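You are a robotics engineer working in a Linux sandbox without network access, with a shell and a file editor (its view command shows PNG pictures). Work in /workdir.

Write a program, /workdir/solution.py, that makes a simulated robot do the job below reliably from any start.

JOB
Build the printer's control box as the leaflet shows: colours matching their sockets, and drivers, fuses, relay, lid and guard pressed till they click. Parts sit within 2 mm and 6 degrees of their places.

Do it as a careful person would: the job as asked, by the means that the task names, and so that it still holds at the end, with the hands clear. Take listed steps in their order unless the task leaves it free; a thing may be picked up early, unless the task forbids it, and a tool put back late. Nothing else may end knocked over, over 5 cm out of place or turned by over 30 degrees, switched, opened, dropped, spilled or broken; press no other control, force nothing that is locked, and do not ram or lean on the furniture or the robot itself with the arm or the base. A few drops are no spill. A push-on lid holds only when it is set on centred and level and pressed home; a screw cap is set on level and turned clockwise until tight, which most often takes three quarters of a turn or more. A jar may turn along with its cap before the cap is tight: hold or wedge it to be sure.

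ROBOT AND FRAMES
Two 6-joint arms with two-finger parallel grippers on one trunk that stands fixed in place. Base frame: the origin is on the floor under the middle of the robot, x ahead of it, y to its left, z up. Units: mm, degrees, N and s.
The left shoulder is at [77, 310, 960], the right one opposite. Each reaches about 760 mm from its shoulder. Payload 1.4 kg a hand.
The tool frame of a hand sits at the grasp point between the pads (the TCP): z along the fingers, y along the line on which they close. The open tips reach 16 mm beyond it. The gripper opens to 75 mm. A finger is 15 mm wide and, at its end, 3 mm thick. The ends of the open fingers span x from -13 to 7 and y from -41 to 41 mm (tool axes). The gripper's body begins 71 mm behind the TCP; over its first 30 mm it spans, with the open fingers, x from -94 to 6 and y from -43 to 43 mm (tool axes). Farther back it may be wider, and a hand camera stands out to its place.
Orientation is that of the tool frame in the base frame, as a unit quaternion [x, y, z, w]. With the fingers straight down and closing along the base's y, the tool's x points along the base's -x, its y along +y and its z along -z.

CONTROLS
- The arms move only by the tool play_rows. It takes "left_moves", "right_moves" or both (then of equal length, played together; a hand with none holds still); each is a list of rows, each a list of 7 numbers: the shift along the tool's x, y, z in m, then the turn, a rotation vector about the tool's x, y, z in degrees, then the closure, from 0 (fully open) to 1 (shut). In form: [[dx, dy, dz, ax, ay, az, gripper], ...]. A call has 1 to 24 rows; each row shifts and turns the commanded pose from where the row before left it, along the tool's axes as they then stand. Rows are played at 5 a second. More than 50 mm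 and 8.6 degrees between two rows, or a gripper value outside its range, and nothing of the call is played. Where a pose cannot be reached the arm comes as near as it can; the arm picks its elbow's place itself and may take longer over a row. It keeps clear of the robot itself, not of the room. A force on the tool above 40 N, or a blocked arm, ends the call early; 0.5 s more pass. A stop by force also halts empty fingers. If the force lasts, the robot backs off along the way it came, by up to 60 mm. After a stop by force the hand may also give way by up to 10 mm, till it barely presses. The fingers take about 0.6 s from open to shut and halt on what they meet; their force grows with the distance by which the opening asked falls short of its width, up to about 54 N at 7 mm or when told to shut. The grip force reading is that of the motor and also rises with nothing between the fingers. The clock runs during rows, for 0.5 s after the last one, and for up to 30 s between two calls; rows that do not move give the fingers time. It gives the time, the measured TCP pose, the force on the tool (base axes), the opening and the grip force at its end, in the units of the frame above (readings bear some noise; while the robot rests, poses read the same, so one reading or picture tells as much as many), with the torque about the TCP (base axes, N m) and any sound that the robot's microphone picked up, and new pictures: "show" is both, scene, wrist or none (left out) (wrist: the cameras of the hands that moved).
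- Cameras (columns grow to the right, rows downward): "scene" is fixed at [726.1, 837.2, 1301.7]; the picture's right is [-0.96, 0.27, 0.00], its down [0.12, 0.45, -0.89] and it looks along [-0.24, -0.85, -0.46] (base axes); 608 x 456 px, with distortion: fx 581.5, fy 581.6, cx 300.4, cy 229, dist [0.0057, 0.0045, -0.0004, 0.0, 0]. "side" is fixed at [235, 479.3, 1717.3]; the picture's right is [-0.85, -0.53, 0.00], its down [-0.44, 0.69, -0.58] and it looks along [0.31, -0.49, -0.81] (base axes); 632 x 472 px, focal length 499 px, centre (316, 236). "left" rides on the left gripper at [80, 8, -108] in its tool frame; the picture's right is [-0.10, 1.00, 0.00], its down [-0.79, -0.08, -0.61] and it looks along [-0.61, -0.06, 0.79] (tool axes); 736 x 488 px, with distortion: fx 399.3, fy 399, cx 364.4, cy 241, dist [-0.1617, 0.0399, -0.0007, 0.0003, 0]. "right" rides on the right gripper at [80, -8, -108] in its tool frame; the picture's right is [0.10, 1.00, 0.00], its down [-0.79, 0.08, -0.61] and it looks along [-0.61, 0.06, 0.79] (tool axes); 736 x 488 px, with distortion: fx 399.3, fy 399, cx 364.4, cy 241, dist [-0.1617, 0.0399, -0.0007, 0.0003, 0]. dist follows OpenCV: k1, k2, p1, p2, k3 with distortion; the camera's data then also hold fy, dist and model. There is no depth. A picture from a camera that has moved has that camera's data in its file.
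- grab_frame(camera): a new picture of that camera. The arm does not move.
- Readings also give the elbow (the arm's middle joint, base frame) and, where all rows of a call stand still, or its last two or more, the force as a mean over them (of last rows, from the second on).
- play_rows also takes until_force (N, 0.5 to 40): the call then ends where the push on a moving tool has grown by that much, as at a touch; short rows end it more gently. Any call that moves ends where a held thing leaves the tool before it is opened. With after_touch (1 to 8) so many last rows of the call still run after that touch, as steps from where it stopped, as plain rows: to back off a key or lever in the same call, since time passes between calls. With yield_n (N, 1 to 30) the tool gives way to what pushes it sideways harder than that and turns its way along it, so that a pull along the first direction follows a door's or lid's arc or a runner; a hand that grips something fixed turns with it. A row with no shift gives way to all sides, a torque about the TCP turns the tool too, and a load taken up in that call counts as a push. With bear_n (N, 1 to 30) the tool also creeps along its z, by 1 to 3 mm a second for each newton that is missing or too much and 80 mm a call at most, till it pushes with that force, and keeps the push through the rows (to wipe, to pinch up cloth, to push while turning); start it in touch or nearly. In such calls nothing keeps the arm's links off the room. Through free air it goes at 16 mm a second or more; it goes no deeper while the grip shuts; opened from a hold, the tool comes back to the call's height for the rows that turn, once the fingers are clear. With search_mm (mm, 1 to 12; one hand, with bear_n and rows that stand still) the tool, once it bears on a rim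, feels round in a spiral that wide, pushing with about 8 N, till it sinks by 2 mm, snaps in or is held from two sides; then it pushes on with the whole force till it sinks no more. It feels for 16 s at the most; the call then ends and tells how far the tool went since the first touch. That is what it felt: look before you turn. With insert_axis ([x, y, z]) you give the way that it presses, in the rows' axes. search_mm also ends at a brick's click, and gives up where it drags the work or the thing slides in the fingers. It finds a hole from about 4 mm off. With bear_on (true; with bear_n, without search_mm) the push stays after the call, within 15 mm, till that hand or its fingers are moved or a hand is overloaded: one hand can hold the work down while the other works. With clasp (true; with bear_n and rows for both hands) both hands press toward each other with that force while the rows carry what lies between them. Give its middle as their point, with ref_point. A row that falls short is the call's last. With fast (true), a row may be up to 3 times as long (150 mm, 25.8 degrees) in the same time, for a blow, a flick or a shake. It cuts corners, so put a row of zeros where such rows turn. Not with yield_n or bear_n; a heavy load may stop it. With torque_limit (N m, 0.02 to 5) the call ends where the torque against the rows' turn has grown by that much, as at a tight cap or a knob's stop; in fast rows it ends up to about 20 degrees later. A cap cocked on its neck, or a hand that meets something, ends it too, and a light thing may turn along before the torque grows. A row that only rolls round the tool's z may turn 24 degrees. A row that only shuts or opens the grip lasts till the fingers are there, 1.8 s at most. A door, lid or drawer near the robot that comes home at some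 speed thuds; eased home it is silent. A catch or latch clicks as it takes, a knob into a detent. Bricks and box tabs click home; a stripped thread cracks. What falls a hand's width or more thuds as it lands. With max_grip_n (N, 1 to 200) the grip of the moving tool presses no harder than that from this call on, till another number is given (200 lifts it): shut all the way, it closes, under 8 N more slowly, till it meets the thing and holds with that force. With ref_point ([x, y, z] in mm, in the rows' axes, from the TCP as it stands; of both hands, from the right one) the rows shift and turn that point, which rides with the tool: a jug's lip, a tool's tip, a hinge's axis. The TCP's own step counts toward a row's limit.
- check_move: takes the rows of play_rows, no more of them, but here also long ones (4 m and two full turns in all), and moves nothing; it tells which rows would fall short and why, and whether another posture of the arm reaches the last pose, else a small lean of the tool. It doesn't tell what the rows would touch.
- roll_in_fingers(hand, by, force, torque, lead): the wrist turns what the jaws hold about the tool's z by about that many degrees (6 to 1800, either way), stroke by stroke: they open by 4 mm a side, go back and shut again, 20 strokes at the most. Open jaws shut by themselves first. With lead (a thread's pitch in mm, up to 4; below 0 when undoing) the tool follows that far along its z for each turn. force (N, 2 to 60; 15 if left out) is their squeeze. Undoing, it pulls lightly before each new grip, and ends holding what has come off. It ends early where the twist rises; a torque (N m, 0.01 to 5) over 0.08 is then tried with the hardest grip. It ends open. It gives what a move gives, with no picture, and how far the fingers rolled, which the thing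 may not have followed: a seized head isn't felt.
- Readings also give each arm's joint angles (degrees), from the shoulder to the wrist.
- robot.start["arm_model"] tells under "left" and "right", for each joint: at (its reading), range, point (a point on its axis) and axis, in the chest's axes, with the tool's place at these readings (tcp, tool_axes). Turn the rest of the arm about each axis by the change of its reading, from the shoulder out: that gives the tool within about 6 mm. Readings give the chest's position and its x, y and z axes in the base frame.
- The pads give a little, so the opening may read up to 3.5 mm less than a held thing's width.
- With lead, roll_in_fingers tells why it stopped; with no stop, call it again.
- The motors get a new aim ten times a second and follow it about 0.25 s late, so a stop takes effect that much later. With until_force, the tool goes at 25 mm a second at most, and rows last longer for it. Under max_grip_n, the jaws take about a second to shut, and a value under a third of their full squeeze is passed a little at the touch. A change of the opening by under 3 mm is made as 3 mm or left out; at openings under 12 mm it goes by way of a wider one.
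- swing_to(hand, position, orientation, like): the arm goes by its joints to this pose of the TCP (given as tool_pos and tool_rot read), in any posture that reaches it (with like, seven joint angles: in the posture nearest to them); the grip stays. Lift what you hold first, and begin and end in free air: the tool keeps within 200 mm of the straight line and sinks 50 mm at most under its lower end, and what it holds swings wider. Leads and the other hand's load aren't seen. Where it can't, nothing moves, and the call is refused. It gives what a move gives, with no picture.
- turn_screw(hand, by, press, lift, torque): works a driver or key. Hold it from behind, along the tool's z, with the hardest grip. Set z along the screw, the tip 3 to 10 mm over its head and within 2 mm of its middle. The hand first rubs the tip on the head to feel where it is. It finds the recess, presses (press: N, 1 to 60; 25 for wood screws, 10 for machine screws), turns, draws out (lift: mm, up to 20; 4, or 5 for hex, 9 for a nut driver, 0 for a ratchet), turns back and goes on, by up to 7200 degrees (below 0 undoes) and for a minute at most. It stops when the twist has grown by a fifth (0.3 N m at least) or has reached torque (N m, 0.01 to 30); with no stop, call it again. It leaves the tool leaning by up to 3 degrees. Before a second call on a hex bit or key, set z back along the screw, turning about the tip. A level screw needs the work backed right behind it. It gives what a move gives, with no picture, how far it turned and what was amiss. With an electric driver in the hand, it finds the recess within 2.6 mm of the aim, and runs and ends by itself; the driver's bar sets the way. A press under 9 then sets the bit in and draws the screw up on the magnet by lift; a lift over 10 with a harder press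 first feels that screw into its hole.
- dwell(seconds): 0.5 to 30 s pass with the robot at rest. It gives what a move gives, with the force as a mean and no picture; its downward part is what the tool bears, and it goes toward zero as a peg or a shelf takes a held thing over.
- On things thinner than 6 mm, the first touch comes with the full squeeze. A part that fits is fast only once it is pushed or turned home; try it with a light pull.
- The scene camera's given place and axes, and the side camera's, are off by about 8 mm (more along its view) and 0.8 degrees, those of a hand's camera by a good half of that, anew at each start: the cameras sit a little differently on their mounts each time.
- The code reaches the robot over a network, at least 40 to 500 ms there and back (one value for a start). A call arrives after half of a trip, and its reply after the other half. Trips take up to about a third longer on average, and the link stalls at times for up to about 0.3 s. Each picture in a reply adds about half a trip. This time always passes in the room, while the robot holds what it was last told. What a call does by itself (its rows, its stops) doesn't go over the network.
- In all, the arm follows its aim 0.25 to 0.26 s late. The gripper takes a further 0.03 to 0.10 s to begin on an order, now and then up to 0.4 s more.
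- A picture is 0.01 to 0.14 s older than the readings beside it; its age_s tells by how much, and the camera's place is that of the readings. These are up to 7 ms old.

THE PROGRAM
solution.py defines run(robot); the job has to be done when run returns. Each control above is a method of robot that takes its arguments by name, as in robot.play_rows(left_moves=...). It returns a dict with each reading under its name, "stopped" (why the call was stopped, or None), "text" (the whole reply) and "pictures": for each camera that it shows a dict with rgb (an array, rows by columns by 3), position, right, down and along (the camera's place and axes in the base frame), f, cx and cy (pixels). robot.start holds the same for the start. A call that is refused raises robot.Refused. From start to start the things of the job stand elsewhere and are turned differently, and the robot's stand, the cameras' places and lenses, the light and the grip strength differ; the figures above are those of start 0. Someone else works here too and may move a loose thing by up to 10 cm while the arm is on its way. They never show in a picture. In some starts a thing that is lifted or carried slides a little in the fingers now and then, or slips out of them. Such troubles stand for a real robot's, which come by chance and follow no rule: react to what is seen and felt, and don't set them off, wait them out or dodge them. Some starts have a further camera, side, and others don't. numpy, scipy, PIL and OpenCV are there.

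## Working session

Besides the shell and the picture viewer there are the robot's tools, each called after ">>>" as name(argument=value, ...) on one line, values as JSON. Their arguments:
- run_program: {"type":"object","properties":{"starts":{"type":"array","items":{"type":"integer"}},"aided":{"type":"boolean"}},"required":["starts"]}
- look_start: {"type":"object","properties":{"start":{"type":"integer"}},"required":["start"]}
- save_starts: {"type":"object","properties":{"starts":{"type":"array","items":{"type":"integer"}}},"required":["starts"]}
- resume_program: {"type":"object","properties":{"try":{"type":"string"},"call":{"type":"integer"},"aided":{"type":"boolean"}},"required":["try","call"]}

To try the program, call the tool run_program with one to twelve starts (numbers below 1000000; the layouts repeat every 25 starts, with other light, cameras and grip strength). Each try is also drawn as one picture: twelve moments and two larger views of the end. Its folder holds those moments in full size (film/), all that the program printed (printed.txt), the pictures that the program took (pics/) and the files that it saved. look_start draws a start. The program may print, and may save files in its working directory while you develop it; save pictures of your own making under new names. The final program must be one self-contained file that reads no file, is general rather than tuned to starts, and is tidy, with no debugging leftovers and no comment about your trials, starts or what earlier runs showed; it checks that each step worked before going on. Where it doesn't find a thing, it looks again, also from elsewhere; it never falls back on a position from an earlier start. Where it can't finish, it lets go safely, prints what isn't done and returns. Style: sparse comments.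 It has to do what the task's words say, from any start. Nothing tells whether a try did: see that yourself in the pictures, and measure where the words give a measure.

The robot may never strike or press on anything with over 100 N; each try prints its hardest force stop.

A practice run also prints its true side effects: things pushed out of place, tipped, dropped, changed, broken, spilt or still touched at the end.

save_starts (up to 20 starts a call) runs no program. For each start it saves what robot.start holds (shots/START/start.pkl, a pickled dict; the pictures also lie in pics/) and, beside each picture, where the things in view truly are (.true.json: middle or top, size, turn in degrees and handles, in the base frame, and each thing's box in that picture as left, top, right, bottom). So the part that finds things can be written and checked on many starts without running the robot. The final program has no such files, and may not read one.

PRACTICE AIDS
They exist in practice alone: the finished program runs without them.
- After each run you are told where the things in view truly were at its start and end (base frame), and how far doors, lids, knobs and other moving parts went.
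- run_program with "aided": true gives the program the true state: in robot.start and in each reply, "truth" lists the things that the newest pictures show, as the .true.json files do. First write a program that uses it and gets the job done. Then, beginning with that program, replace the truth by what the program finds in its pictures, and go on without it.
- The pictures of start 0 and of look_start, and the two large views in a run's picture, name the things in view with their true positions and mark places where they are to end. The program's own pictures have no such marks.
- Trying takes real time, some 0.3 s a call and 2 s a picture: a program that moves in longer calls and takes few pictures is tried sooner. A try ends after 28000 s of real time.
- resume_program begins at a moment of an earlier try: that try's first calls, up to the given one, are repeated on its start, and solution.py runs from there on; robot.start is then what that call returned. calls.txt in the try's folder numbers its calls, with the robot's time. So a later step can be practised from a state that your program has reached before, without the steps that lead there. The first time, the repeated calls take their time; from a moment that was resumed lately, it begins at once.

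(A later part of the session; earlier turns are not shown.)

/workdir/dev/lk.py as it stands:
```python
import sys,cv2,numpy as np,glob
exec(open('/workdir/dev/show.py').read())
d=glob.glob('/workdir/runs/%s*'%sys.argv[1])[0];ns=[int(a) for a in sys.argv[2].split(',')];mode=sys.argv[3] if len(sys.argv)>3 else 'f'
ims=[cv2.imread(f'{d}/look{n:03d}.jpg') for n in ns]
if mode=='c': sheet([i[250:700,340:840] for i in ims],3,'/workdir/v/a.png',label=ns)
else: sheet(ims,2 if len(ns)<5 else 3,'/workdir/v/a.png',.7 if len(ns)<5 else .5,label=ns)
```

>>> run_program(starts=[5,6,7,8])

```text
start 5: the program ran to its end; ended at 2393 s after 825 calls; force stops 1, the hardest at 40 N; side effects: none; picture: runs/035_start5/film.png
truly, at the start (base frame, mm): controller case middle [404.0, 60.0, 761.0], turned 55.0 degrees; main board middle [422.0, 254.0, 765.0], turned -85.0 degrees; case fan middle [386.0, -328.0, 759.0], turned -93.0 degrees; stepper driver middle [375.0, 390.0, 765.0], turned -85.0 degrees; stepper driver middle [378.0, 349.0, 765.0], turned -85.0 degrees; stepper driver middle [439.0, 396.0, 765.0], turned -85.0 degrees; stepper driver middle [443.0, 355.0, 765.0], turned -85.0 degrees; blade fuse middle [370.0, 438.0, 764.0], turned -85.0 degrees; blade fuse middle [435.0, 444.0, 764.0], turned -85.0 degrees; relay middle [457.0, -401.0, 758.0], turned -171.0 degrees; case lid middle [377.0, -192.0, 781.0], turned -60.0 degrees; fan guard middle [450.0, -328.0, 758.0], turned -68.0 degrees; board tray middle [410.0, 331.0, 755.0], turned -85.0 degrees; lid tray middle [405.0, -209.0, 754.0], turned -89.0 degrees; brass insert middle [580.0, 390.0, 772.0], slid to 0.0 (shut 0.0, open 3.0); sensor block middle [580.0, 390.0, 761.0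], turned -82.0 degrees
truly, at the end (base frame, mm): controller case middle [420.0, 348.0, 767.0], turned -63.0 degrees; main board middle [411.0, 344.0, 787.0], turned -73.0 degrees; case fan middle [386.0, -328.0, 759.0], turned -93.0 degrees; stepper driver middle [435.0, 339.0, 788.0], turned -73.0 degrees; stepper driver middle [442.0, 316.0, 787.0], turned -73.0 degrees; stepper driver middle [421.0, 385.0, 791.0], turned -73.0 degrees; stepper driver middle [428.0, 362.0, 789.0], turned -73.0 degrees; blade fuse middle [376.0, 389.0, 757.0], turned 107.0 degrees; blade fuse middle [470.0, 343.0, 771.0], turned -153.0 degrees; relay middle [417.0, -280.0, 765.0], turned 104.0 degrees; case lid middle [401.0, -141.0, 781.0], turned -166.0 degrees; fan guard middle [451.0, -329.0, 758.0], turned -68.0 degrees; board tray middle [400.0, 321.0, 755.0], turned -88.0 degrees; red lead middle [433.0, -470.0, 752.0]; green lead middle [433.0, -538.0, 752.0]; lid tray middle [405.0, -209.0, 754.0], turned -89.0 degrees
truly, parts that move: brass insert slides from 0 (shut) to 3 (open) mm: 0 at the start, 0 to 0 on the way, 0 at the end; test fan turns from 0 (shut) to 360 (open) degrees: 0 at the start, 0 to 0 on the way, 0 at the end
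Again with the driver 2: test drop.
Again with the red fuse: test drop.
Again with the red fuse: the red fuse is not where it was.
Again with the red fuse: the red fuse is not where it was.
Again with the red fuse: the red fuse is not where it was.
Again with the red fuse: the red fuse is not where it was.
GAVE UP red fuse the red fuse does not go home
Again with the yellow fuse: test drop.
Again with the yellow fuse: the yellow fuse is not where it was.
Again with the yellow fuse: the yellow fuse is not where it was.
Again with the yellow fuse: the yellow fuse is not where it was.
Again with the yellow fuse: the yellow fuse is not where it was.
Again with the yellow fuse: the yellow fuse cannot be moved from where it seems to be.
Again with the yellow fuse: the yellow fuse is not where it was.
Again with the yellow fuse: the yellow fuse is not where it was.
GAVE UP yellow fuse too many mishaps with the yellow fuse
GAVE UP relay there is no way to bring the relay to its place
Stopped: there is no way to bring the lid to its place.
Not done: lid, fan, guard
t 2392.8

start 6: the program ran to its end; ended at 1488 s after 617 calls; force stops 0; side effects: none; picture: runs/035_start6/film.png
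truly, at the start (base frame, mm): controller case middle [411.0, -39.0, 761.0], turned -89.0 degrees; main board middle [387.0, 133.0, 765.0], turned -88.0 degrees; case fan middle [334.0, -430.0, 759.0], turned 150.0 degrees; stepper driver middle [347.0, 271.0, 765.0], turned -88.0 degrees; stepper driver middle [348.0, 229.0, 765.0], turned -88.0 degrees; stepper driver middle [412.0, 274.0, 765.0], turned -88.0 degrees; stepper driver middle [413.0, 232.0, 765.0], turned -88.0 degrees; blade fuse middle [345.0, 319.0, 764.0], turned -88.0 degrees; blade fuse middle [410.0, 321.0, 764.0], turned -88.0 degrees; relay middle [483.0, -507.0, 758.0], turned 98.0 degrees; case lid middle [384.0, -217.0, 781.0], turned 33.0 degrees; fan guard middle [361.0, -335.0, 758.0], turned -51.0 degrees; board tray middle [379.0, 210.0, 755.0], turned -88.0 degrees; lid tray middle [370.0, -301.0, 754.0], turned -86.0 degrees; brass insert middle [530.0, 290.0, 772.0], slid to 0.0 (shut 0.0, open 3.0); sensor block middle [530.0, 290.0, 761.0], turned -82.0 degrees
truly, at the end (base frame, mm): controller case middle [314.0, -40.0, 761.0], turned -87.0 degrees; main board middle [314.0, -40.0, 772.0], turned -87.0 degrees; case fan middle [314.0, -40.0, 811.0], turned -177.0 degrees; stepper driver middle [337.0, -75.0, 776.0], turned -87.0 degrees; stepper driver middle [336.0, -51.0, 776.0], turned -87.0 degrees; stepper driver middle [334.0, -27.0, 777.0], turned -87.0 degrees; stepper driver middle [333.0, -3.0, 776.0], turned -87.0 degrees; blade fuse middle [434.0, 197.0, 757.0], turned 93.0 degrees; blade fuse middle [293.0, -21.0, 775.0], turned -87.0 degrees; relay middle [296.0, -73.0, 776.0], turned -87.0 degrees; case lid middle [314.0, -40.0, 795.0], turned 93.0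 degrees; fan guard middle [314.0, -40.0, 821.0], turned 3.0 degrees; lid tray middle [370.0, -301.0, 754.0], turned -86.0 degrees; red lead middle [383.0, -570.0, 752.0]; board tray middle [378.0, 211.0, 755.0], turned -88.0 degrees; red plug middle [474.0, -553.0, 755.0], turned 1.0 degrees
truly, parts that move: brass insert slides from 0 (shut) to 3 (open) mm: 0 at the start, 0 to 0 on the way, 0 at the end; test fan turns from 0 (shut) to 360 (open) degrees: 0 at the start, 0 to 0 on the way, 0 at the end; cell charger test button slides from 0 (shut) to 3 (open) mm: -0 at the start, -0 to -0 on the way, -0 at the end
Again with the board: the case is not where it was.
Again with the driver 2: test drop.
Again with the red fuse: test drop.
Again with the red fuse: the red fuse is not where it was.
Again with the red fuse: the red fuse is not where it was.
Again with the red fuse: the red fuse is not where it was.
Again with the red fuse: the red fuse is not where it was.
Again with the red fuse: the red fuse is not where it was.
Again with the red fuse: the red fuse is not where it was.
Again with the red fuse: the red fuse is not where it was.
GAVE UP red fuse too many mishaps with the red fuse
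Again with the yellow fuse: test drop.
Again with the yellow fuse: the yellow fuse is not where it was.
Again with the yellow fuse: the yellow fuse is not where it was.
The control box is built.
t 1487.6

start 7: the program ran to its end; ended at 1297 s after 472 calls; force stops 0; side effects: none; picture: runs/035_start7/film.png
truly, at the start (base frame, mm): controller case middle [540.0, -40.0, 761.0], turned -167.0 degrees; main board middle [520.0, 143.0, 765.0], turned -97.0 degrees; case fan middle [481.0, -388.0, 759.0], turned 156.0 degrees; stepper driver middle [501.0, 286.0, 765.0], turned -97.0 degrees; stepper driver middle [497.0, 244.0, 765.0], turned -97.0 degrees; stepper driver middle [566.0, 279.0, 765.0], turned -97.0 degrees; stepper driver middle [561.0, 237.0, 765.0], turned -97.0 degrees; blade fuse middle [507.0, 334.0, 764.0], turned -97.0 degrees; blade fuse middle [571.0, 326.0, 764.0], turned -97.0 degrees; relay middle [470.0, -458.0, 762.0], turned 143.0 degrees; case lid middle [528.0, -242.0, 781.0], turned -93.0 degrees; fan guard middle [560.0, -405.0, 758.0], turned 143.0 degrees; lid tray middle [519.0, -320.0, 754.0], turned -93.0 degrees; board tray middle [524.0, 221.0, 755.0], turned -97.0 degrees; battery cell middle [660.0, 440.0, 759.0], turned 0.0 degrees
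truly, at the end (base frame, mm): controller case middle [461.0, -17.0, 761.0], turned -89.0 degrees; main board middle [461.0, -17.0, 772.0], turned -89.0 degrees; case fan middle [461.0, -17.0, 811.0], turned 91.0 degrees; stepper driver middle [482.0, 19.0, 776.0], turned -89.0 degrees; stepper driver middle [482.0, -5.0, 776.0], turned -89.0 degrees; stepper driver middle [483.0, -53.0, 776.0], turned -89.0 degrees; stepper driver middle [482.0, -29.0, 776.0], turned -89.0 degrees; blade fuse middle [440.0, 21.0, 774.0], turned -89.0 degrees; blade fuse middle [587.0, 364.0, 757.0], turned -143.0 degrees; relay middle [441.0, -49.0, 776.0], turned -89.0 degrees; case lid middle [461.0, -17.0, 795.0], turned -89.0 degrees; fan guard middle [461.0, -17.0, 821.0], turned -179.0 degrees; lid tray middle [519.0, -320.0, 754.0], turned -93.0 degrees; board tray middle [524.0, 221.0, 755.0], turned -96.0 degrees; red lead middle [533.0, -570.0, 752.0]; green lead middle [533.0, -638.0, 752.0]
truly, parts that move: brass insert slides from 0 (shut) to 3 (open) mm: 0 at the start, 0 to 0 on the way, 0 at the end
Again with the driver 2: test drop.
Again with the red fuse: test drop.
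Again with the yellow fuse: test drop.
GAVE UP yellow fuse not found: yellow fuse
The control box is built.
t 1297.1

start 8: the program ran to its end; ended at 1636 s after 568 calls; force stops 1, the hardest at 40 N; side effects: none; picture: runs/035_start8/film.png
truly, at the start (base frame, mm): controller case middle [598.0, -17.0, 761.0], turned -77.0 degrees; main board middle [522.0, 191.0, 765.0], turned -94.0 degrees; case fan middle [484.0, -334.0, 759.0], turned -87.0 degrees; stepper driver middle [497.0, 333.0, 765.0], turned -94.0 degrees; stepper driver middle [494.0, 291.0, 765.0], turned -94.0 degrees; stepper driver middle [562.0, 328.0, 765.0], turned -94.0 degrees; stepper driver middle [559.0, 287.0, 765.0], turned -94.0 degrees; blade fuse middle [500.0, 380.0, 764.0], turned -94.0 degrees; blade fuse middle [565.0, 376.0, 764.0], turned -94.0 degrees; relay middle [600.0, -385.0, 762.0], turned 130.0 degrees; case lid middle [543.0, -237.0, 781.0], turned 13.0 degrees; fan guard middle [494.0, -418.0, 758.0], turned -56.0 degrees; lid tray middle [521.0, -294.0, 754.0], turned -87.0 degrees; board tray middle [523.0, 269.0, 755.0], turned -94.0 degrees
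truly, at the end (base frame, mm): controller case middle [464.0, 21.0, 761.0], turned -90.0 degrees; main board middle [464.0, 21.0, 772.0], turned -90.0 degrees; case fan middle [464.0, 21.0, 811.0], turned -90.0 degrees; stepper driver middle [485.0, 57.0, 776.0], turned -90.0 degrees; stepper driver middle [485.0, 9.0, 776.0], turned -90.0 degrees; stepper driver middle [485.0, 33.0, 776.0], turned -90.0 degrees; stepper driver middle [485.0, -15.0, 776.0], turned -90.0 degrees; blade fuse middle [444.0, 59.0, 774.0], turned -91.0 degrees; blade fuse middle [593.0, 330.0, 757.0], turned 10.0 degrees; relay middle [444.0, -11.0, 776.0], turned 90.0 degrees; case lid middle [464.0, 21.0, 795.0], turned 90.0 degrees; fan guard middle [464.0, 21.0, 821.0], turned -90.0 degrees; lid tray middle [521.0, -294.0, 754.0], turned -87.0 degrees; board tray middle [523.0, 270.0, 755.0], turned -94.0 degrees; red lead middle [533.0, -520.0, 752.0]; green lead middle [533.0, -588.0, 752.0]
truly, parts that move: brass insert slides from 0 (shut) to 3 (open) mm: 0 at the start, 0 to 0 on the way, 0 at the end
Again with the driver 2: test drop.
Again with the driver 3: the left arm was stopped: stopped in row 1 (left hand): the force on the tool passed its limit at 40 N (the readings are from after the stop); the commanded pose is now the measured one.
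Again with the red fuse: test drop.
Again with the yellow fuse: test drop.
GAVE UP yellow fuse not found: yellow fuse
Again with the relay: the relay is not where it was.
Again with the relay: the relay is not where it was.
The control box is built.
t 1636.0
```

```bash
cd /workdir; awk '/DROPPED red fuse/{f=1} f' runs/035_start5/log.txt | cut -c1-165 | head -150
```

```text
 624.8 DROPPED red fuse [383. 215. 819.] 0.0
 624.8 TROUBLE test drop
 631.2   look087 l 
 635.1   look088 l 
 635.1   ident red fuse [380. 299. 764.] lead 20 0.83 c0.93 n67 s0 yaw 47 up [1.  0.  0.1] cpu 1.7
 635.1 SEARCHED 8s cpu 2
 635.1 PLAN red fuse left w 19.0 tilt -27 57 [  21.   25.  141.   -0.  114. -113.] [ 15.  29. 129.  11.  32. -78.] to [334.  97. 763.] yaw 82 up 1.00 cpu 0.0
 644.8   look089 l red fuse 0.89,s0 n44
 647.9   look090 l red fuse 0.89,s1 n52
 650.9   look091 l red fuse 0.86,s0 n52
 659.7   creep True 6
 664.4   look092 l red fuse 0.82,s1 n28
 664.4  took red fuse 17.9 [-0.62 -0.    0.9  -0.16  0.62 -0.01]
 671.3   look093 l red fuse 0.50,s0/0.51,s0 n27
 671.3       + board NO 0.40,s2/0.42,s2/0.29,s0 n176
 671.3       + case 0.66,s12 n195
 674.8   look094 l red fuse 0.44,s0/0.44,s0 n27
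 674.8       + board NO 0.37,s0/0.35,s0/0.40,s0 n111
 674.8       + case 0.57,s1 n165
 684.6   creep True 6
 685.4   look095 l red fuse NO 0.37,s0/0.37,s0/0.39,s17 n27
 685.4 TROUBLE the red fuse is not where it was
 689.3   look096 l red fuse 0.52,s0/0.55,s0 n27
 689.3 PLAN red fuse left w 19.0 tilt 56 56 [ 15.  19. 126.  23.  33. -77.] [ 15.  29. 129.  12.  32. -77.] to [334.  98. 764.] yaw 82 up 1.00 cpu 0.0
 689.3  took red fuse 17.9 [-0. -0. -0.  0.  0.  0.]
 692.0   look097 l red fuse 0.50,s0/0.52,s0 n27
 692.0       + board NO 0.42,s1/0.42,s0/0.42,s0 n180
 692.0       + case 0.63,s2 n197
 696.4   look098 l red fuse 0.46,s0/0.47,s0 n27
 696.4       + board NO 0.37,s0/0.37,s0/0.40,s0 n119
 696.4       + case 0.58,s1 n164
 699.2   creep True 1
 700.0   look099 l red fuse NO 0.40,s0/0.40,s0/0.40,s0 n27
 700.0 TROUBLE the red fuse is not where it was
 704.1   look100 l red fuse 0.54,s0/0.54,s0 n27
 704.1 PLAN red fuse left w 19.0 tilt 56 56 [ 15.  19. 126.  24.  33. -77.] [ 15.  29. 129.  12.  33. -77.] to [334.  98. 764.] yaw 82 up 1.00 cpu 0.0
 704.1  took red fuse 17.9 [-0. -0. -0.  0.  0.  0.]
 706.8   look101 l red fuse 0.51,s0/0.53,s0 n27
 706.8       + board NO 0.44,s0/0.45,s0/0.44,s0 n181
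 706.8       + case 0.64,s0 n196
 711.0   look102 l red fuse 0.45,s0/0.46,s0 n27
 711.0       + board NO 0.33,s0/0.34,s0/0.37,s0 n103
 711.0       + case 0.55,s1/0.59,s1 n164
 727.4   creep True 10
 728.1   look103 l red fuse NO 0.37,s0/0.37,s0/0.40,s0 n27
 728.1 TROUBLE the red fuse is not where it was
 732.3   look104 l red fuse 0.60,s0 n27
 732.3 PLAN red fuse left w 19.0 tilt 56 56 [ 15.  19. 126.  24.  33. -77.] [ 15.  29. 128.  13.  33. -78.] to [335.  99. 764.] yaw 82 up 1.00 cpu 0.0
 732.3  took red fuse 17.9 [-0. -0. -0.  0.  0.  0.]
 735.0   look105 l red fuse 0.54,s0/0.56,s0 n27
 735.0       + board NO 0.41,s1/0.44,s1/0.44,s0 n186
 735.0       + case 0.65,s3 n197
 739.1   look106 l red fuse 0.46,s0/0.46,s0 n27
 739.1       + board NO 0.32,s1/0.35,s1/0.35,s0 n119
 739.1       + case 0.61,s1 n165
 743.3   creep True 2
 744.1   look107 l red fuse NO 0.40,s0/0.40,s0/0.42,s0 n27
 744.1 TROUBLE the red fuse is not where it was
 748.2   look108 l red fuse 0.53,s0/0.58,s0 n27
 748.2 PLAN red fuse left w 19.0 tilt 56 56 [ 15.  19. 125.  25.  33. -78.] [ 15.  29. 128.  13.  33. -78.] to [335.  99. 764.] yaw 81 up 1.00 cpu 0.0
 748.2  took red fuse 17.9 [-0.  0. -0.  0.  0.  0.]
 751.0   look109 l red fuse 0.50,s0/0.53,s0 n27
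 751.0       + board NO 0.41,s2/0.43,s1/0.42,s0 n182
 751.0       + case 0.64,s3 n196
 755.2   look110 l red fuse 0.47,s0/0.47,s0 n27
 755.2       + board NO 0.32,s1/0.33,s1/0.36,s0 n120
 755.2       + case 0.62,s1 n165
 762.2   creep True 4
 763.0   look111 l red fuse 0.40,s0/0.40,s0/0.49,s12 n27
 763.0       + board NO 0.37,s1/0.41,s1/0.44,s1 n86
 763.0       + case 0.62,s1 n153
 776.5   creep True 9
 777.2   look112 l red fuse 0.49,s0/0.49,s0 n27
 777.2       + board NO 0.34,s1/0.36,s1/0.39,s0 n95
 777.2       + case 0.63,s1 n162
 779.8   creep True 1
 780.5   look113 l red fuse 0.48,s0/0.49,s0 n27
 780.5       + board NO 0.33,s1/0.35,s2/0.36,s1 n90
 780.5       + case 0.64,s4 n160
 793.0   creep True 8
 793.8   look114 l red fuse 0.46,s0/0.47,s0 n27
 793.8       + board NO 0.37,s2/0.39,s0/0.37,s0 n81
 793.8       + case 0.65,s1 n162
 793.8  lined red fuse (np.float64(0.0), np.float64(-0.0)) [-0.76 -4.04 12.43 -0.23 -0.17 -0.25]
 796.7   sink [-0.26 -0.43  6.49] [-0.97  0.53  0.87]
 798.3   press 3 0.51 [3.05 2.93] [0.1  0.51 1.58]
 799.9   press 7 -2.96 [5.59 3.64] [-0.28  1.25  8.22]
 801.5   press 11 -3.35 [5.53 3.93] [ 0.97  2.81 15.3 ]
 803.0   press 15 -3.99 [5.99 3.89] [-0.28  1.91 18.33]
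 804.6   press 18 -4.14 [6.25 4.23] [-1.18  1.78 21.73]
 806.2   press 21 -5.04 [6.55 6.5 ] [-0.4   2.03 24.65]
 807.7   press 24 -7.29 [7.24 8.05] [-1.15  1.95 27.37]
 809.3   press 27 -8.87 [7.33 9.55] [-0.04  2.58 30.34]
 811.9   look115 l red fuse -
 811.9       + board -
 817.2   look116 l board NO 0.36,s0/0.39,s1/0.41,s0 n130; red fuse 0.57,s6 n58
 817.2 NOT HOME red fuse [ 0.09 -0.01 -2.62 -0.31  2.1  -0.05]
 826.6   creep True 3
 828.4   sink [ 0.09 -0.01 -2.62] [-0.56  0.49  1.61]
 830.0   press 4 -2.14 [ 0.09 -0.01] [-0.37  1.02  5.77]
 831.5   press 10 -1.42 [ 0.09 -0.01] [ 0.33  1.76 11.2 ]
 833.1   press 16 -0.70 [ 0.09 -0.01] [ 0.14  2.77 18.11]
 834.7   press 21 -0.10 [ 0.09 -0.01] [ 0.56  3.3  22.25]
 836.3   press 25 0.38 [ 0.09 -0.01] [ 0.48  4.62 26.81]
 837.8    >> ['stopped in row 5 (left hand): the force on the tool passed its limit at 40 N (the readings are from after the stop); the commanded pose is now the mea
 838.6   press 28 0.74 [ 0.09 -0.01] [ 0.6 -0.2  0.3]
 843.0   look117 l board NO 0.11,s9/0.11,s9/0.40,s16 n78; red fuse 0.08,s7/0.14,s20/0.68,s23 n57
 843.0 NOT HOME red fuse [ 0.04  0.02  5.32 -1.19 -0.3  -0.  ]
 849.3   creep True 1
 851.1   sink [0.04 0.02 5.32] [-0.86  0.14  1.26]
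 852.7   press 4 5.80 [0.04 0.02] [-0.02  0.13  1.19]
 854.2   press 10 6.52 [0.04 0.02] [ 0.66 -1.84  3.63]
 855.8   press 16 7.24 [0.04 0.02] [ 1.02 -1.89 12.33]
 857.4   press 21 7.84 [0.04 0.02] [ 0.28 -1.31 21.35]
 859.0   press 25 8.32 [0.04 0.02] [ 0.01 -1.34 26.09]
 860.5   press 28 8.68 [0.04 0.02] [ 1.46 -1.83 28.45]
 865.3   look118 l board -; red fuse 0.20,s1/0.39,s23/0.49,s5 n27
 865.3 NOT HOME red fuse [ 0.01 -0.1   1.6  -0.02 -0.74 -0.13]
 870.8   creep True 1
 872.6   sink [ 0.01 -0.1   1.6 ] [-0.99 -0.06  1.37]
 874.2   press 4 2.08 [ 0.01 -0.1 ] [-0.08 -0.16  1.26]
 875.8   press 10 2.80 [ 0.01 -0.1 ] [ 0.2  -0.75  2.96]
 877.4   press 16 3.52 [ 0.01 -0.1 ] [ 1.35 -2.37 17.54]
 878.9   press 21 4.12 [ 0.01 -0.1 ] [-0.01 -2.98 21.85]
 880.5   press 25 4.60 [ 0.01 -0.1 ] [ 0.13 -3.41 26.55]
 882.1   press 28 4.96 [ 0.01 -0.1 ] [ 0.84 -4.08 28.56]
 887.0   look119 l board NO 0.28,s11/0.24,s0 n83; red fuse 0.53,s2/0.47,s12 n22
 887.0 NOT HOME red fuse [ 0.1  -0.26 -0.13  0.74  0.72 -0.01]
 887.0 GAVEUP red fuse
 887.0 PLAN yellow fuse None 2 cpu 0.0
 887.0 PLAN yellow fuse None 2 cpu 0.0
 887.0 PLAN yellow fuse None 2 cpu 0.0
 887.0 PLAN yellow fuse None 2 cpu 0.0
 887.0 PLAN yellow fuse None 2 cpu 0.0
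 887.0 PLAN yellow fuse None 2 cpu 0.0
 887.0 PLAN yellow fuse None 2 cpu 0.0
 887.0 PLAN yellow fuse None 2 cpu 0.0
 887.0 PLAN yellow fuse None 2 cpu 0.0
 887.0 PLAN yellow fuse None 2 cpu 0.0
 887.0 PLAN yellow fuse None 2 cpu 0.0
 887.0 PLAN yellow fuse None 2 cpu 0.0
 887.0 PLAN yellow fuse None 2 cpu 0.0
 887.0 PLAN yellow fuse None 2 cpu 0.0
 887.0 PLAN yellow fuse None 2 cpu 0.0
 887.0 PLAN yellow fuse None 2 cpu 0.0
 887.0 PLAN yellow fuse None 2 cpu 0.0
 887.0 PLAN yellow fuse None 2 cpu 0.0
 887.0 PLAN yellow fuse None 2 cpu 0.0
 887.0 PLAN yellow fuse None 2 cpu 0.0
 887.0 PLAN yellow fuse None 2 cpu 0.0
```

```bash
cd /workdir; f(){ awk -v p="$2" '$0~p{f=1} f' runs/035_start$1/log.txt | grep -v "PLAN.*None 2 \|PLAN.*fuse.*cpu 0.0$\|creep" | cut -c1-150 | head -$3; echo ......; }; f 5 "DROPPED yellow" 45; f 6 "DROPPED red" 40; f 6 "DROPPED yellow" 62
```

```text
 918.4 DROPPED yellow fuse [471. 279. 810.] 0.0
 918.4 TROUBLE test drop
 925.7   look124 l 
 929.6   look125 l 
 929.6   ident yellow fuse [491. 280. 764.] None 0.61 c0.86 n60 s1  cpu 1.8
 934.6   look126 l 
 934.6   ident yellow fuse [491. 280. 764.] None 0.60 c0.83 n59 s1  cpu 2.1
 940.5   look127 l case NO 0.01,s0 n194
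 940.5   ident yellow fuse [415. 281. 764.] None 0.51 c0.82 n66 s2  cpu 1.9
 946.0   look128 l case NO 0.01,s0 n126
 946.0   ident yellow fuse [414. 281. 764.] None 0.50 c0.80 n66 s2  cpu 2.3
 951.8   look129 l 
 955.3   look130 l case NO 0.01,s0 n169
 955.3   ident yellow fuse [416. 280. 764.] None 0.53 c0.75 n63 s2  cpu 2.0
 960.9   look131 l case NO 0.01,s0 n123
 960.9   ident yellow fuse [414. 281. 764.] None 0.49 c0.81 n65 s2  cpu 2.2
 967.4   look132 l 
 971.0   look133 l 
 976.8   look134 l 
 982.3   look135 l 
 987.0   look136 l 
 991.4   look137 l 
 998.1   look138 l case NO 0.02,s0 n327
1009.6   look139 r 
1021.5   look140 l 
1033.9   look141 r 
1046.0   look142 l case NO 0.02,s0 n377
1056.0   look143 r 
1060.5   look144 r 
1064.2   look145 r 
1068.5   look146 r 
1072.1   look147 r 
1075.8   look148 r 
1079.2   look149 r 
1083.2   look150 r 
1086.9   look151 r 
1090.6   look152 r 
1100.0   look153 l 
1103.9   look154 l case NO 0.01,s0 n61
1103.9   ident yellow fuse [491. 280. 764.] lead 15 0.63 c0.85 n60 s1 yaw 13 up [-0.1  0.9  0.4] cpu 2.0
1103.9 SEARCHED 183s cpu 26
1103.9 PLAN yellow fuse left w 6.3 tilt 11 -15 [  4.  51.  75.  53.  76. -68.] [-2. 54. 76. 55. 76. 59.] to [456. 229. 763.] yaw 150 up 0.00 cpu 0.1
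1118.0   look155 l yellow fuse NO 0.27,s0/0.25,s0/0.37,s2 n27
1118.0 TROUBLE the yellow fuse is not where it was
1125.0   look156 l 
......
 723.3 DROPPED red fuse [324.  35. 819.] 0.0
 723.3 TROUBLE test drop
 730.0   look105 l 
 733.9   look106 l 
 733.9   ident red fuse [367. 141. 764.] lead 14 0.81 c0.92 n67 s1 yaw -93 up [1.  0.  0.1] cpu 1.7
 733.9 SEARCHED 8s cpu 2
 733.9 PLAN red fuse left w 19.0 tilt 1 6 [ 29.  35. 109.  40.  87. -56.] [ 10.  41.  98.  47.  94. 108.] to [444. 200. 757.] yaw 90 up 0.00 cpu 0.1
 746.3   look107 l red fuse 0.87,s0 n62
 749.4   look108 l red fuse 0.88,s1 n60
 752.4   look109 l red fuse 0.78,s2 n59
 762.5   look110 l red fuse 0.76,s0 n34
 762.5  took red fuse 18.2 [-0.03  0.   -0.1   0.05  0.4   0.04]
 771.8   look111 l red fuse 0.71,s0 n34
 780.4   sink [ 210.41 -144.79   -6.67] [-1.76  0.22  2.95]
 786.3   look112 l red fuse 0.80,s0 n60
 786.3  set red fuse [-1.48  3.38 -0.74 -0.1   5.63 -0.18]
 795.6   look113 l red fuse 0.74,s2 n59
 798.6   look114 l red fuse 0.90,s6 n44
 801.5   look115 l red fuse 0.93,s0 n52
 811.7   look116 l red fuse 0.87,s2 n31
 811.7  took red fuse 17.8 [-0.34  0.14  0.07  0.16 -0.01  0.03]
 818.3   look117 l red fuse 0.51,s0/0.52,s0 n31
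 818.3       + board NO 0.43,s2/0.44,s1/0.35,s0 n201
 818.3       + case 0.61,s5 n197
 822.4   look118 l red fuse 0.43,s0/0.46,s0/0.46,s0 n30
 822.4       + board NO 0.44,s3/0.47,s1/0.49,s0 n127
 822.4       + case 0.56,s1 n165
 829.1   look119 l red fuse 0.42,s0/0.47,s0/0.51,s0 n31
 829.1       + board NO 0.47,s2/0.48,s1/0.50,s0 n109
 829.1       + case 0.56,s2 n165
 833.8   look120 l red fuse 0.40,s0/0.40,s0/0.44,s0 n31
 833.8       + board NO 0.42,s5/0.45,s2/0.44,s0 n111
 833.8       + case 0.54,s1/0.54,s1 n165
 837.5   look121 l red fuse 0.41,s0/0.42,s0/0.44,s0 n31
 837.5       + board NO 0.43,s3/0.45,s2/0.46,s0 n110
 837.5       + case 0.56,s1/0.56,s0 n167
 839.8   look122 l red fuse NO 0.38,s0/0.37,s0/0.43,s0 n31
 839.8 TROUBLE the red fuse is not where it was
 843.8   look123 l red fuse 0.46,s0/0.47,s0 n31
 843.8  took red fuse 17.8 [-0.  0. -0.  0.  0.  0.]
......
 983.1 DROPPED yellow fuse [391. 110. 816.] 0.0
 983.1 TROUBLE test drop
 989.6   look150 l 
 993.3   look151 l 
 993.3   ident yellow fuse [408. 153. 764.] lead 14 0.81 c0.91 n59 s0 yaw 88 up [1.  0.  0.1] cpu 1.9
 993.3 SEARCHED 7s cpu 3
1000.8   look152 l yellow fuse 0.96,s2 n44
1003.9   look153 l yellow fuse 0.98,s0 n44
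1007.0   look154 l yellow fuse 0.93,s0 n52
1016.2   look155 l yellow fuse 0.88,s1 n27
1016.2  took yellow fuse 17.8 [-0.36  0.01  0.75  0.19 -0.38 -0.  ]
1023.1   look156 l yellow fuse 0.55,s0/0.56,s0 n27
1023.1       + board NO 0.44,s3/0.45,s1/0.37,s0 n228
1023.1       + case 0.62,s2 n206
1027.8   look157 l yellow fuse NO 0.38,s0/0.39,s0/0.63,s0 n27
1027.8 TROUBLE the yellow fuse is not where it was
1031.7   look158 l yellow fuse 0.45,s0/0.45,s0 n27
1031.7  took yellow fuse 17.8 [-0. -0. -0.  0.  0.  0.]
1034.5   look159 l yellow fuse 0.47,s0/0.48,s0 n27
1034.5       + board NO 0.43,s5/0.43,s1/0.41,s0 n229
1034.5       + case 0.60,s0 n204
1039.0   look160 l yellow fuse 0.43,s0/0.44,s0 n27
1039.0       + board NO 0.43,s5/0.46,s1/0.47,s0 n163
1039.0       + case 0.56,s0 n172
1050.2   look161 l yellow fuse 0.42,s0/0.42,s0/0.43,s0 n27
1050.2       + board NO 0.41,s8/0.45,s1/0.45,s0 n134
1050.2       + case 0.55,s2/0.56,s1 n178
1056.0   look162 l yellow fuse 0.42,s0/0.43,s0/0.43,s0 n27
1056.0       + board NO 0.45,s7/0.47,s3/0.49,s0 n139
1056.0       + case 0.56,s1 n180
1061.4   look163 l yellow fuse NO 0.40,s0/0.40,s0/0.43,s0 n27
1061.4 TROUBLE the yellow fuse is not where it was
1065.3   look164 l yellow fuse 0.40,s0/0.40,s0/0.40,s0 n27
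1065.3  took yellow fuse 17.8 [-0. -0.  0.  0.  0.  0.]
1068.1   look165 l yellow fuse 0.44,s0/0.44,s0 n27
1068.1       + board NO 0.39,s3/0.40,s1/0.41,s0 n233
1068.1       + case 0.56,s1 n205
1072.8   look166 l yellow fuse 0.41,s0/0.41,s0/0.42,s0 n27
1072.8       + board NO 0.42,s7/0.43,s2/0.38,s0 n167
1072.8       + case 0.57,s1 n183
1080.1   look167 l yellow fuse 0.43,s0/0.43,s0 n28
1080.1       + board NO 0.43,s1/0.47,s1/0.48,s0 n126
1080.1       + case 0.56,s1/0.56,s0 n179
1088.7   look168 l yellow fuse 0.44,s0/0.45,s0 n27
1088.7       + board NO 0.44,s4/0.47,s2/0.47,s0 n134
1088.7       + case 0.54,s1/0.54,s0 n179
1093.0   look169 l yellow fuse 0.43,s0/0.43,s0/0.43,s0 n27
1093.0       + board NO 0.45,s6/0.47,s2/0.49,s0 n129
1093.0       + case 0.55,s0/0.55,s0 n178
1097.3   look170 l yellow fuse 0.45,s0/0.46,s0 n27
1097.3       + board NO 0.42,s5/0.45,s1/0.47,s0 n126
1097.3       + case 0.57,s1 n177
1101.2   look171 l yellow fuse 0.35,s0/0.36,s0/0.60,s0 n27
1101.2       + board NO 0.43,s7/0.46,s2/0.48,s0 n126
1101.2       + case 0.54,s1/0.55,s1 n176
1101.2  lined yellow fuse (np.float64(0.0), np.float64(-0.0)) [-1.91 -1.27 11.78 -0.14  0.25  0.15]
1105.2   sink [-0.73 -0.12  6.76] [-0.28  0.35  1.76]
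1106.7   press 3 5.89 [-0.18  0.37] [ 0.42 -0.53  3.22]
1108.3   press 7 4.59 [ 1.19 -0.31] [0.48 0.88 8.41]
1109.9   press 11 2.88 [ 2.3  -1.69] [ 0.38  1.8  11.83]
1111.4   press 15 -0.63 [ 4.38 -1.91] [ 0.81  0.67 13.77]
1113.0    >> ['heard: snap']
......
```

```bash
cd /workdir; f(){ awk -v p="$2" '$0~p{f=1} f' runs/035_start$1/log.txt | grep -v "PLAN.*None 2 \|PLAN.*fuse.*cpu 0.0$\|creep\|look... . $" | cut -c1-150 | head -$3; echo ......; }; f 7 "DROPPED red" 50; f 8 "DROPPED red" 42
```

```text
 565.5 DROPPED red fuse [471.  89. 819.] 0.0
 565.5 TROUBLE test drop
 575.8   ident red fuse [495. 187. 764.] lead 9 0.89 c0.88 n60 s1 yaw 79 up [1.  0.  0.1] cpu 1.6
 581.0   ident red fuse [499. 190. 757.] lead 18 0.90 c0.91 n60 s0 yaw 79 up [1.  0.  0.1] cpu 1.7
 581.0 SEARCHED 13s cpu 4
 589.2   look083 l red fuse 0.78,s3 n59
 592.4   look084 l red fuse 0.92,s1 n44
 595.3   look085 l red fuse 0.93,s0 n52
 604.2   look086 l red fuse 0.96,s0 n32
 604.2  took red fuse 17.8 [ 0.42 -0.05 -0.86  0.   -0.3  -0.01]
 611.0   look087 l red fuse 0.63,s0 n32
 611.0       + board NO 0.46,s2/0.45,s2/0.29,s3 n188
 611.0       + case 0.63,s4 n200
 614.7   look088 l red fuse 0.52,s0/0.53,s0 n32
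 614.7       + board NO 0.40,s6/0.43,s2/0.45,s0 n119
 614.7       + case 0.56,s20/0.58,s4 n169
 628.8   look089 l red fuse 0.48,s0/0.48,s0 n32
 628.8       + board NO 0.44,s1/0.45,s0/0.45,s0 n108
 628.8       + case 0.57,s1 n166
 633.7   look090 l red fuse 0.49,s0/0.50,s0 n32
 633.7       + board NO 0.46,s0/0.47,s0/0.47,s0 n104
 633.7       + case 0.55,s0/0.55,s0 n159
 633.7  lined red fuse (np.float64(0.0), np.float64(0.0)) [-0.9  -1.84 12.71 -0.19  0.64  0.16]
 637.0   sink [-0.01  0.57  6.07] [-0.92  0.11  2.23]
 638.6   press 3 5.41 [0.61 0.58] [-0.2   0.03  3.96]
 640.2   press 7 3.36 [1.58 0.46] [-0.05  0.21  7.34]
 641.8   press 11 2.43 [1.8  0.88] [-0.62  1.66 13.03]
 643.4    >> ['heard: snap']
 643.4   press 15 -2.36 [2.71 1.66] [-0.5   1.68 15.59]
 649.9   look091 l board NO 0.49,s1/0.49,s0/0.49,s0 n132; red fuse 0.80,s0 n48
 649.9 HOME red fuse [ 0.    0.02  0.04 -0.01 -0.02 -0.01]
 657.9   look092 l yellow fuse 0.91,s0 n51
 661.0   look093 l yellow fuse 0.85,s0 n49
 663.9   look094 l yellow fuse 0.74,s1 n44
 678.0   look095 l yellow fuse 0.76,s0 n26
 678.0  took yellow fuse 5.4 [-0.01 -0.05 -0.11  0.13 -0.04  0.  ]
 682.0 DROPPED yellow fuse [546. 214. 830.] 0.0
 682.0 TROUBLE test drop
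 713.0   ident yellow fuse [573. 361. 764.] None 0.82 c0.27 n65 s1  cpu 1.7
 718.0   ident yellow fuse [573. 361. 764.] None 0.80 c0.29 n65 s1  cpu 1.8
 794.8   ident yellow fuse [573. 361. 764.] None 0.79 c0.28 n65 s1  cpu 1.5
 799.6   ident yellow fuse [573. 361. 764.] None 0.80 c0.29 n65 s1  cpu 1.8
 880.5   ident yellow fuse [572. 361. 764.] None 0.75 c0.27 n65 s1  cpu 1.9
 885.7   ident yellow fuse [572. 361. 764.] None 0.81 c0.28 n65 s1  cpu 2.1
 957.3 GAVEUP yellow fuse
 957.3 PLAN relay right w 22.5 tilt 6 6 [-18.  47.  86.  45.  85. -90.] [-9. 56. 69. 53. 97. 82.] to [ 540. -351.  761.] yaw 0 up 0.00 cpu 0.7
 966.1   look148 r relay 0.62,s0 n120
 969.4   look149 r relay 0.60,s0 n119
 972.4   look150 r relay 0.58,s0 n115
 981.4   look151 r relay 0.54,s7/0.62,s3 n88
......
 657.5 DROPPED red fuse [483. 209. 812.] 0.0
 657.5 TROUBLE test drop
 668.5   ident red fuse [495. 310. 764.] lead 10 0.75 c0.93 n68 s0 yaw 90 up [1.  0.  0.1] cpu 1.7
 673.7   ident red fuse [498. 313. 757.] lead 7 0.77 c0.94 n53 s0 yaw 90 up [1.  0.  0.1] cpu 1.8
 673.7 SEARCHED 13s cpu 4
 682.5   look093 l red fuse 0.82,s2 n44
 685.8   look094 l red fuse 0.79,s1 n44
 688.9   look095 l red fuse 0.86,s0 n52
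 695.9   look096 l red fuse 0.93,s0 n24
 695.9  took red fuse 18.0 [-0.28 -0.02 -0.47 -0.03  0.21 -0.01]
 703.0   look097 l red fuse 0.56,s0/0.59,s0 n31
 703.0       + board NO 0.37,s5/0.38,s3/0.28,s5 n217
 703.0       + case 0.57,s3 n203
 707.2   look098 l red fuse 0.53,s0/0.53,s0 n31
 707.2       + board NO 0.40,s0/0.40,s0/0.41,s0 n115
 707.2       + case 0.47,s0/0.49,s1/0.49,s0 n163
 726.5   look099 l red fuse 0.57,s0 n31
 726.5       + board NO 0.37,s3/0.31,s0/0.32,s0 n106
 726.5       + case 0.51,s1/0.50,s1 n175
 732.4   look100 l red fuse 0.55,s0/0.54,s0 n31
 732.4       + board NO 0.35,s3/0.40,s1/0.40,s0 n103
 732.4       + case 0.46,s0/0.47,s0 n172
 736.6   look101 l red fuse 0.49,s0/0.50,s0 n31
 736.6       + board NO 0.35,s3/0.39,s1/0.36,s0 n103
 736.6       + case 0.46,s0/0.47,s0 n174
 743.9   look102 l red fuse 0.51,s0/0.73,s0 n31
 743.9       + board NO 0.35,s3/0.41,s1/0.38,s0 n102
 743.9       + case 0.47,s0/0.48,s2 n171
 749.9   look103 l red fuse 0.45,s0/0.52,s1 n31
 749.9       + board NO 0.36,s5/0.34,s1/0.33,s0 n104
 749.9       + case 0.47,s1/0.49,s1 n169
 749.9  lined red fuse (np.float64(0.0), np.float64(0.0)) [-0.89 -2.63 10.66 -0.71 -0.13  0.45]
 753.7   sink [-0.68  0.38  6.73] [-2.77  0.89  2.56]
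 755.4   press 3 5.92 [-0.34  0.26] [0.65 0.47 4.26]
 757.2   press 7 3.86 [0.55 0.54] [-0.8   0.45  7.76]
 758.9   press 11 2.84 [0.9  0.96] [-0.39  1.3  13.48]
 760.6   press 15 0.05 [1.4  1.61] [-0.22  0.74 15.92]
 762.4    >> ['heard: snap']
 762.4   press 18 -3.50 [1.39 2.66] [-0.01  1.32 19.38]
 769.2   look104 l board NO 0.38,s4/0.40,s1/0.39,s0 n150; red fuse 0.67,s0 n48
 769.2 HOME red fuse [-0.    0.01  0.03 -0.07  0.05 -0.01]
 778.0   look105 l yellow fuse 0.81,s0 n50
......
```

```bash
cd /workdir; rm -f v/a.png; python dev/lk.py 035_start5 95,114,115,116,117,119,120,123,125 c
```

```text
(no output)
```

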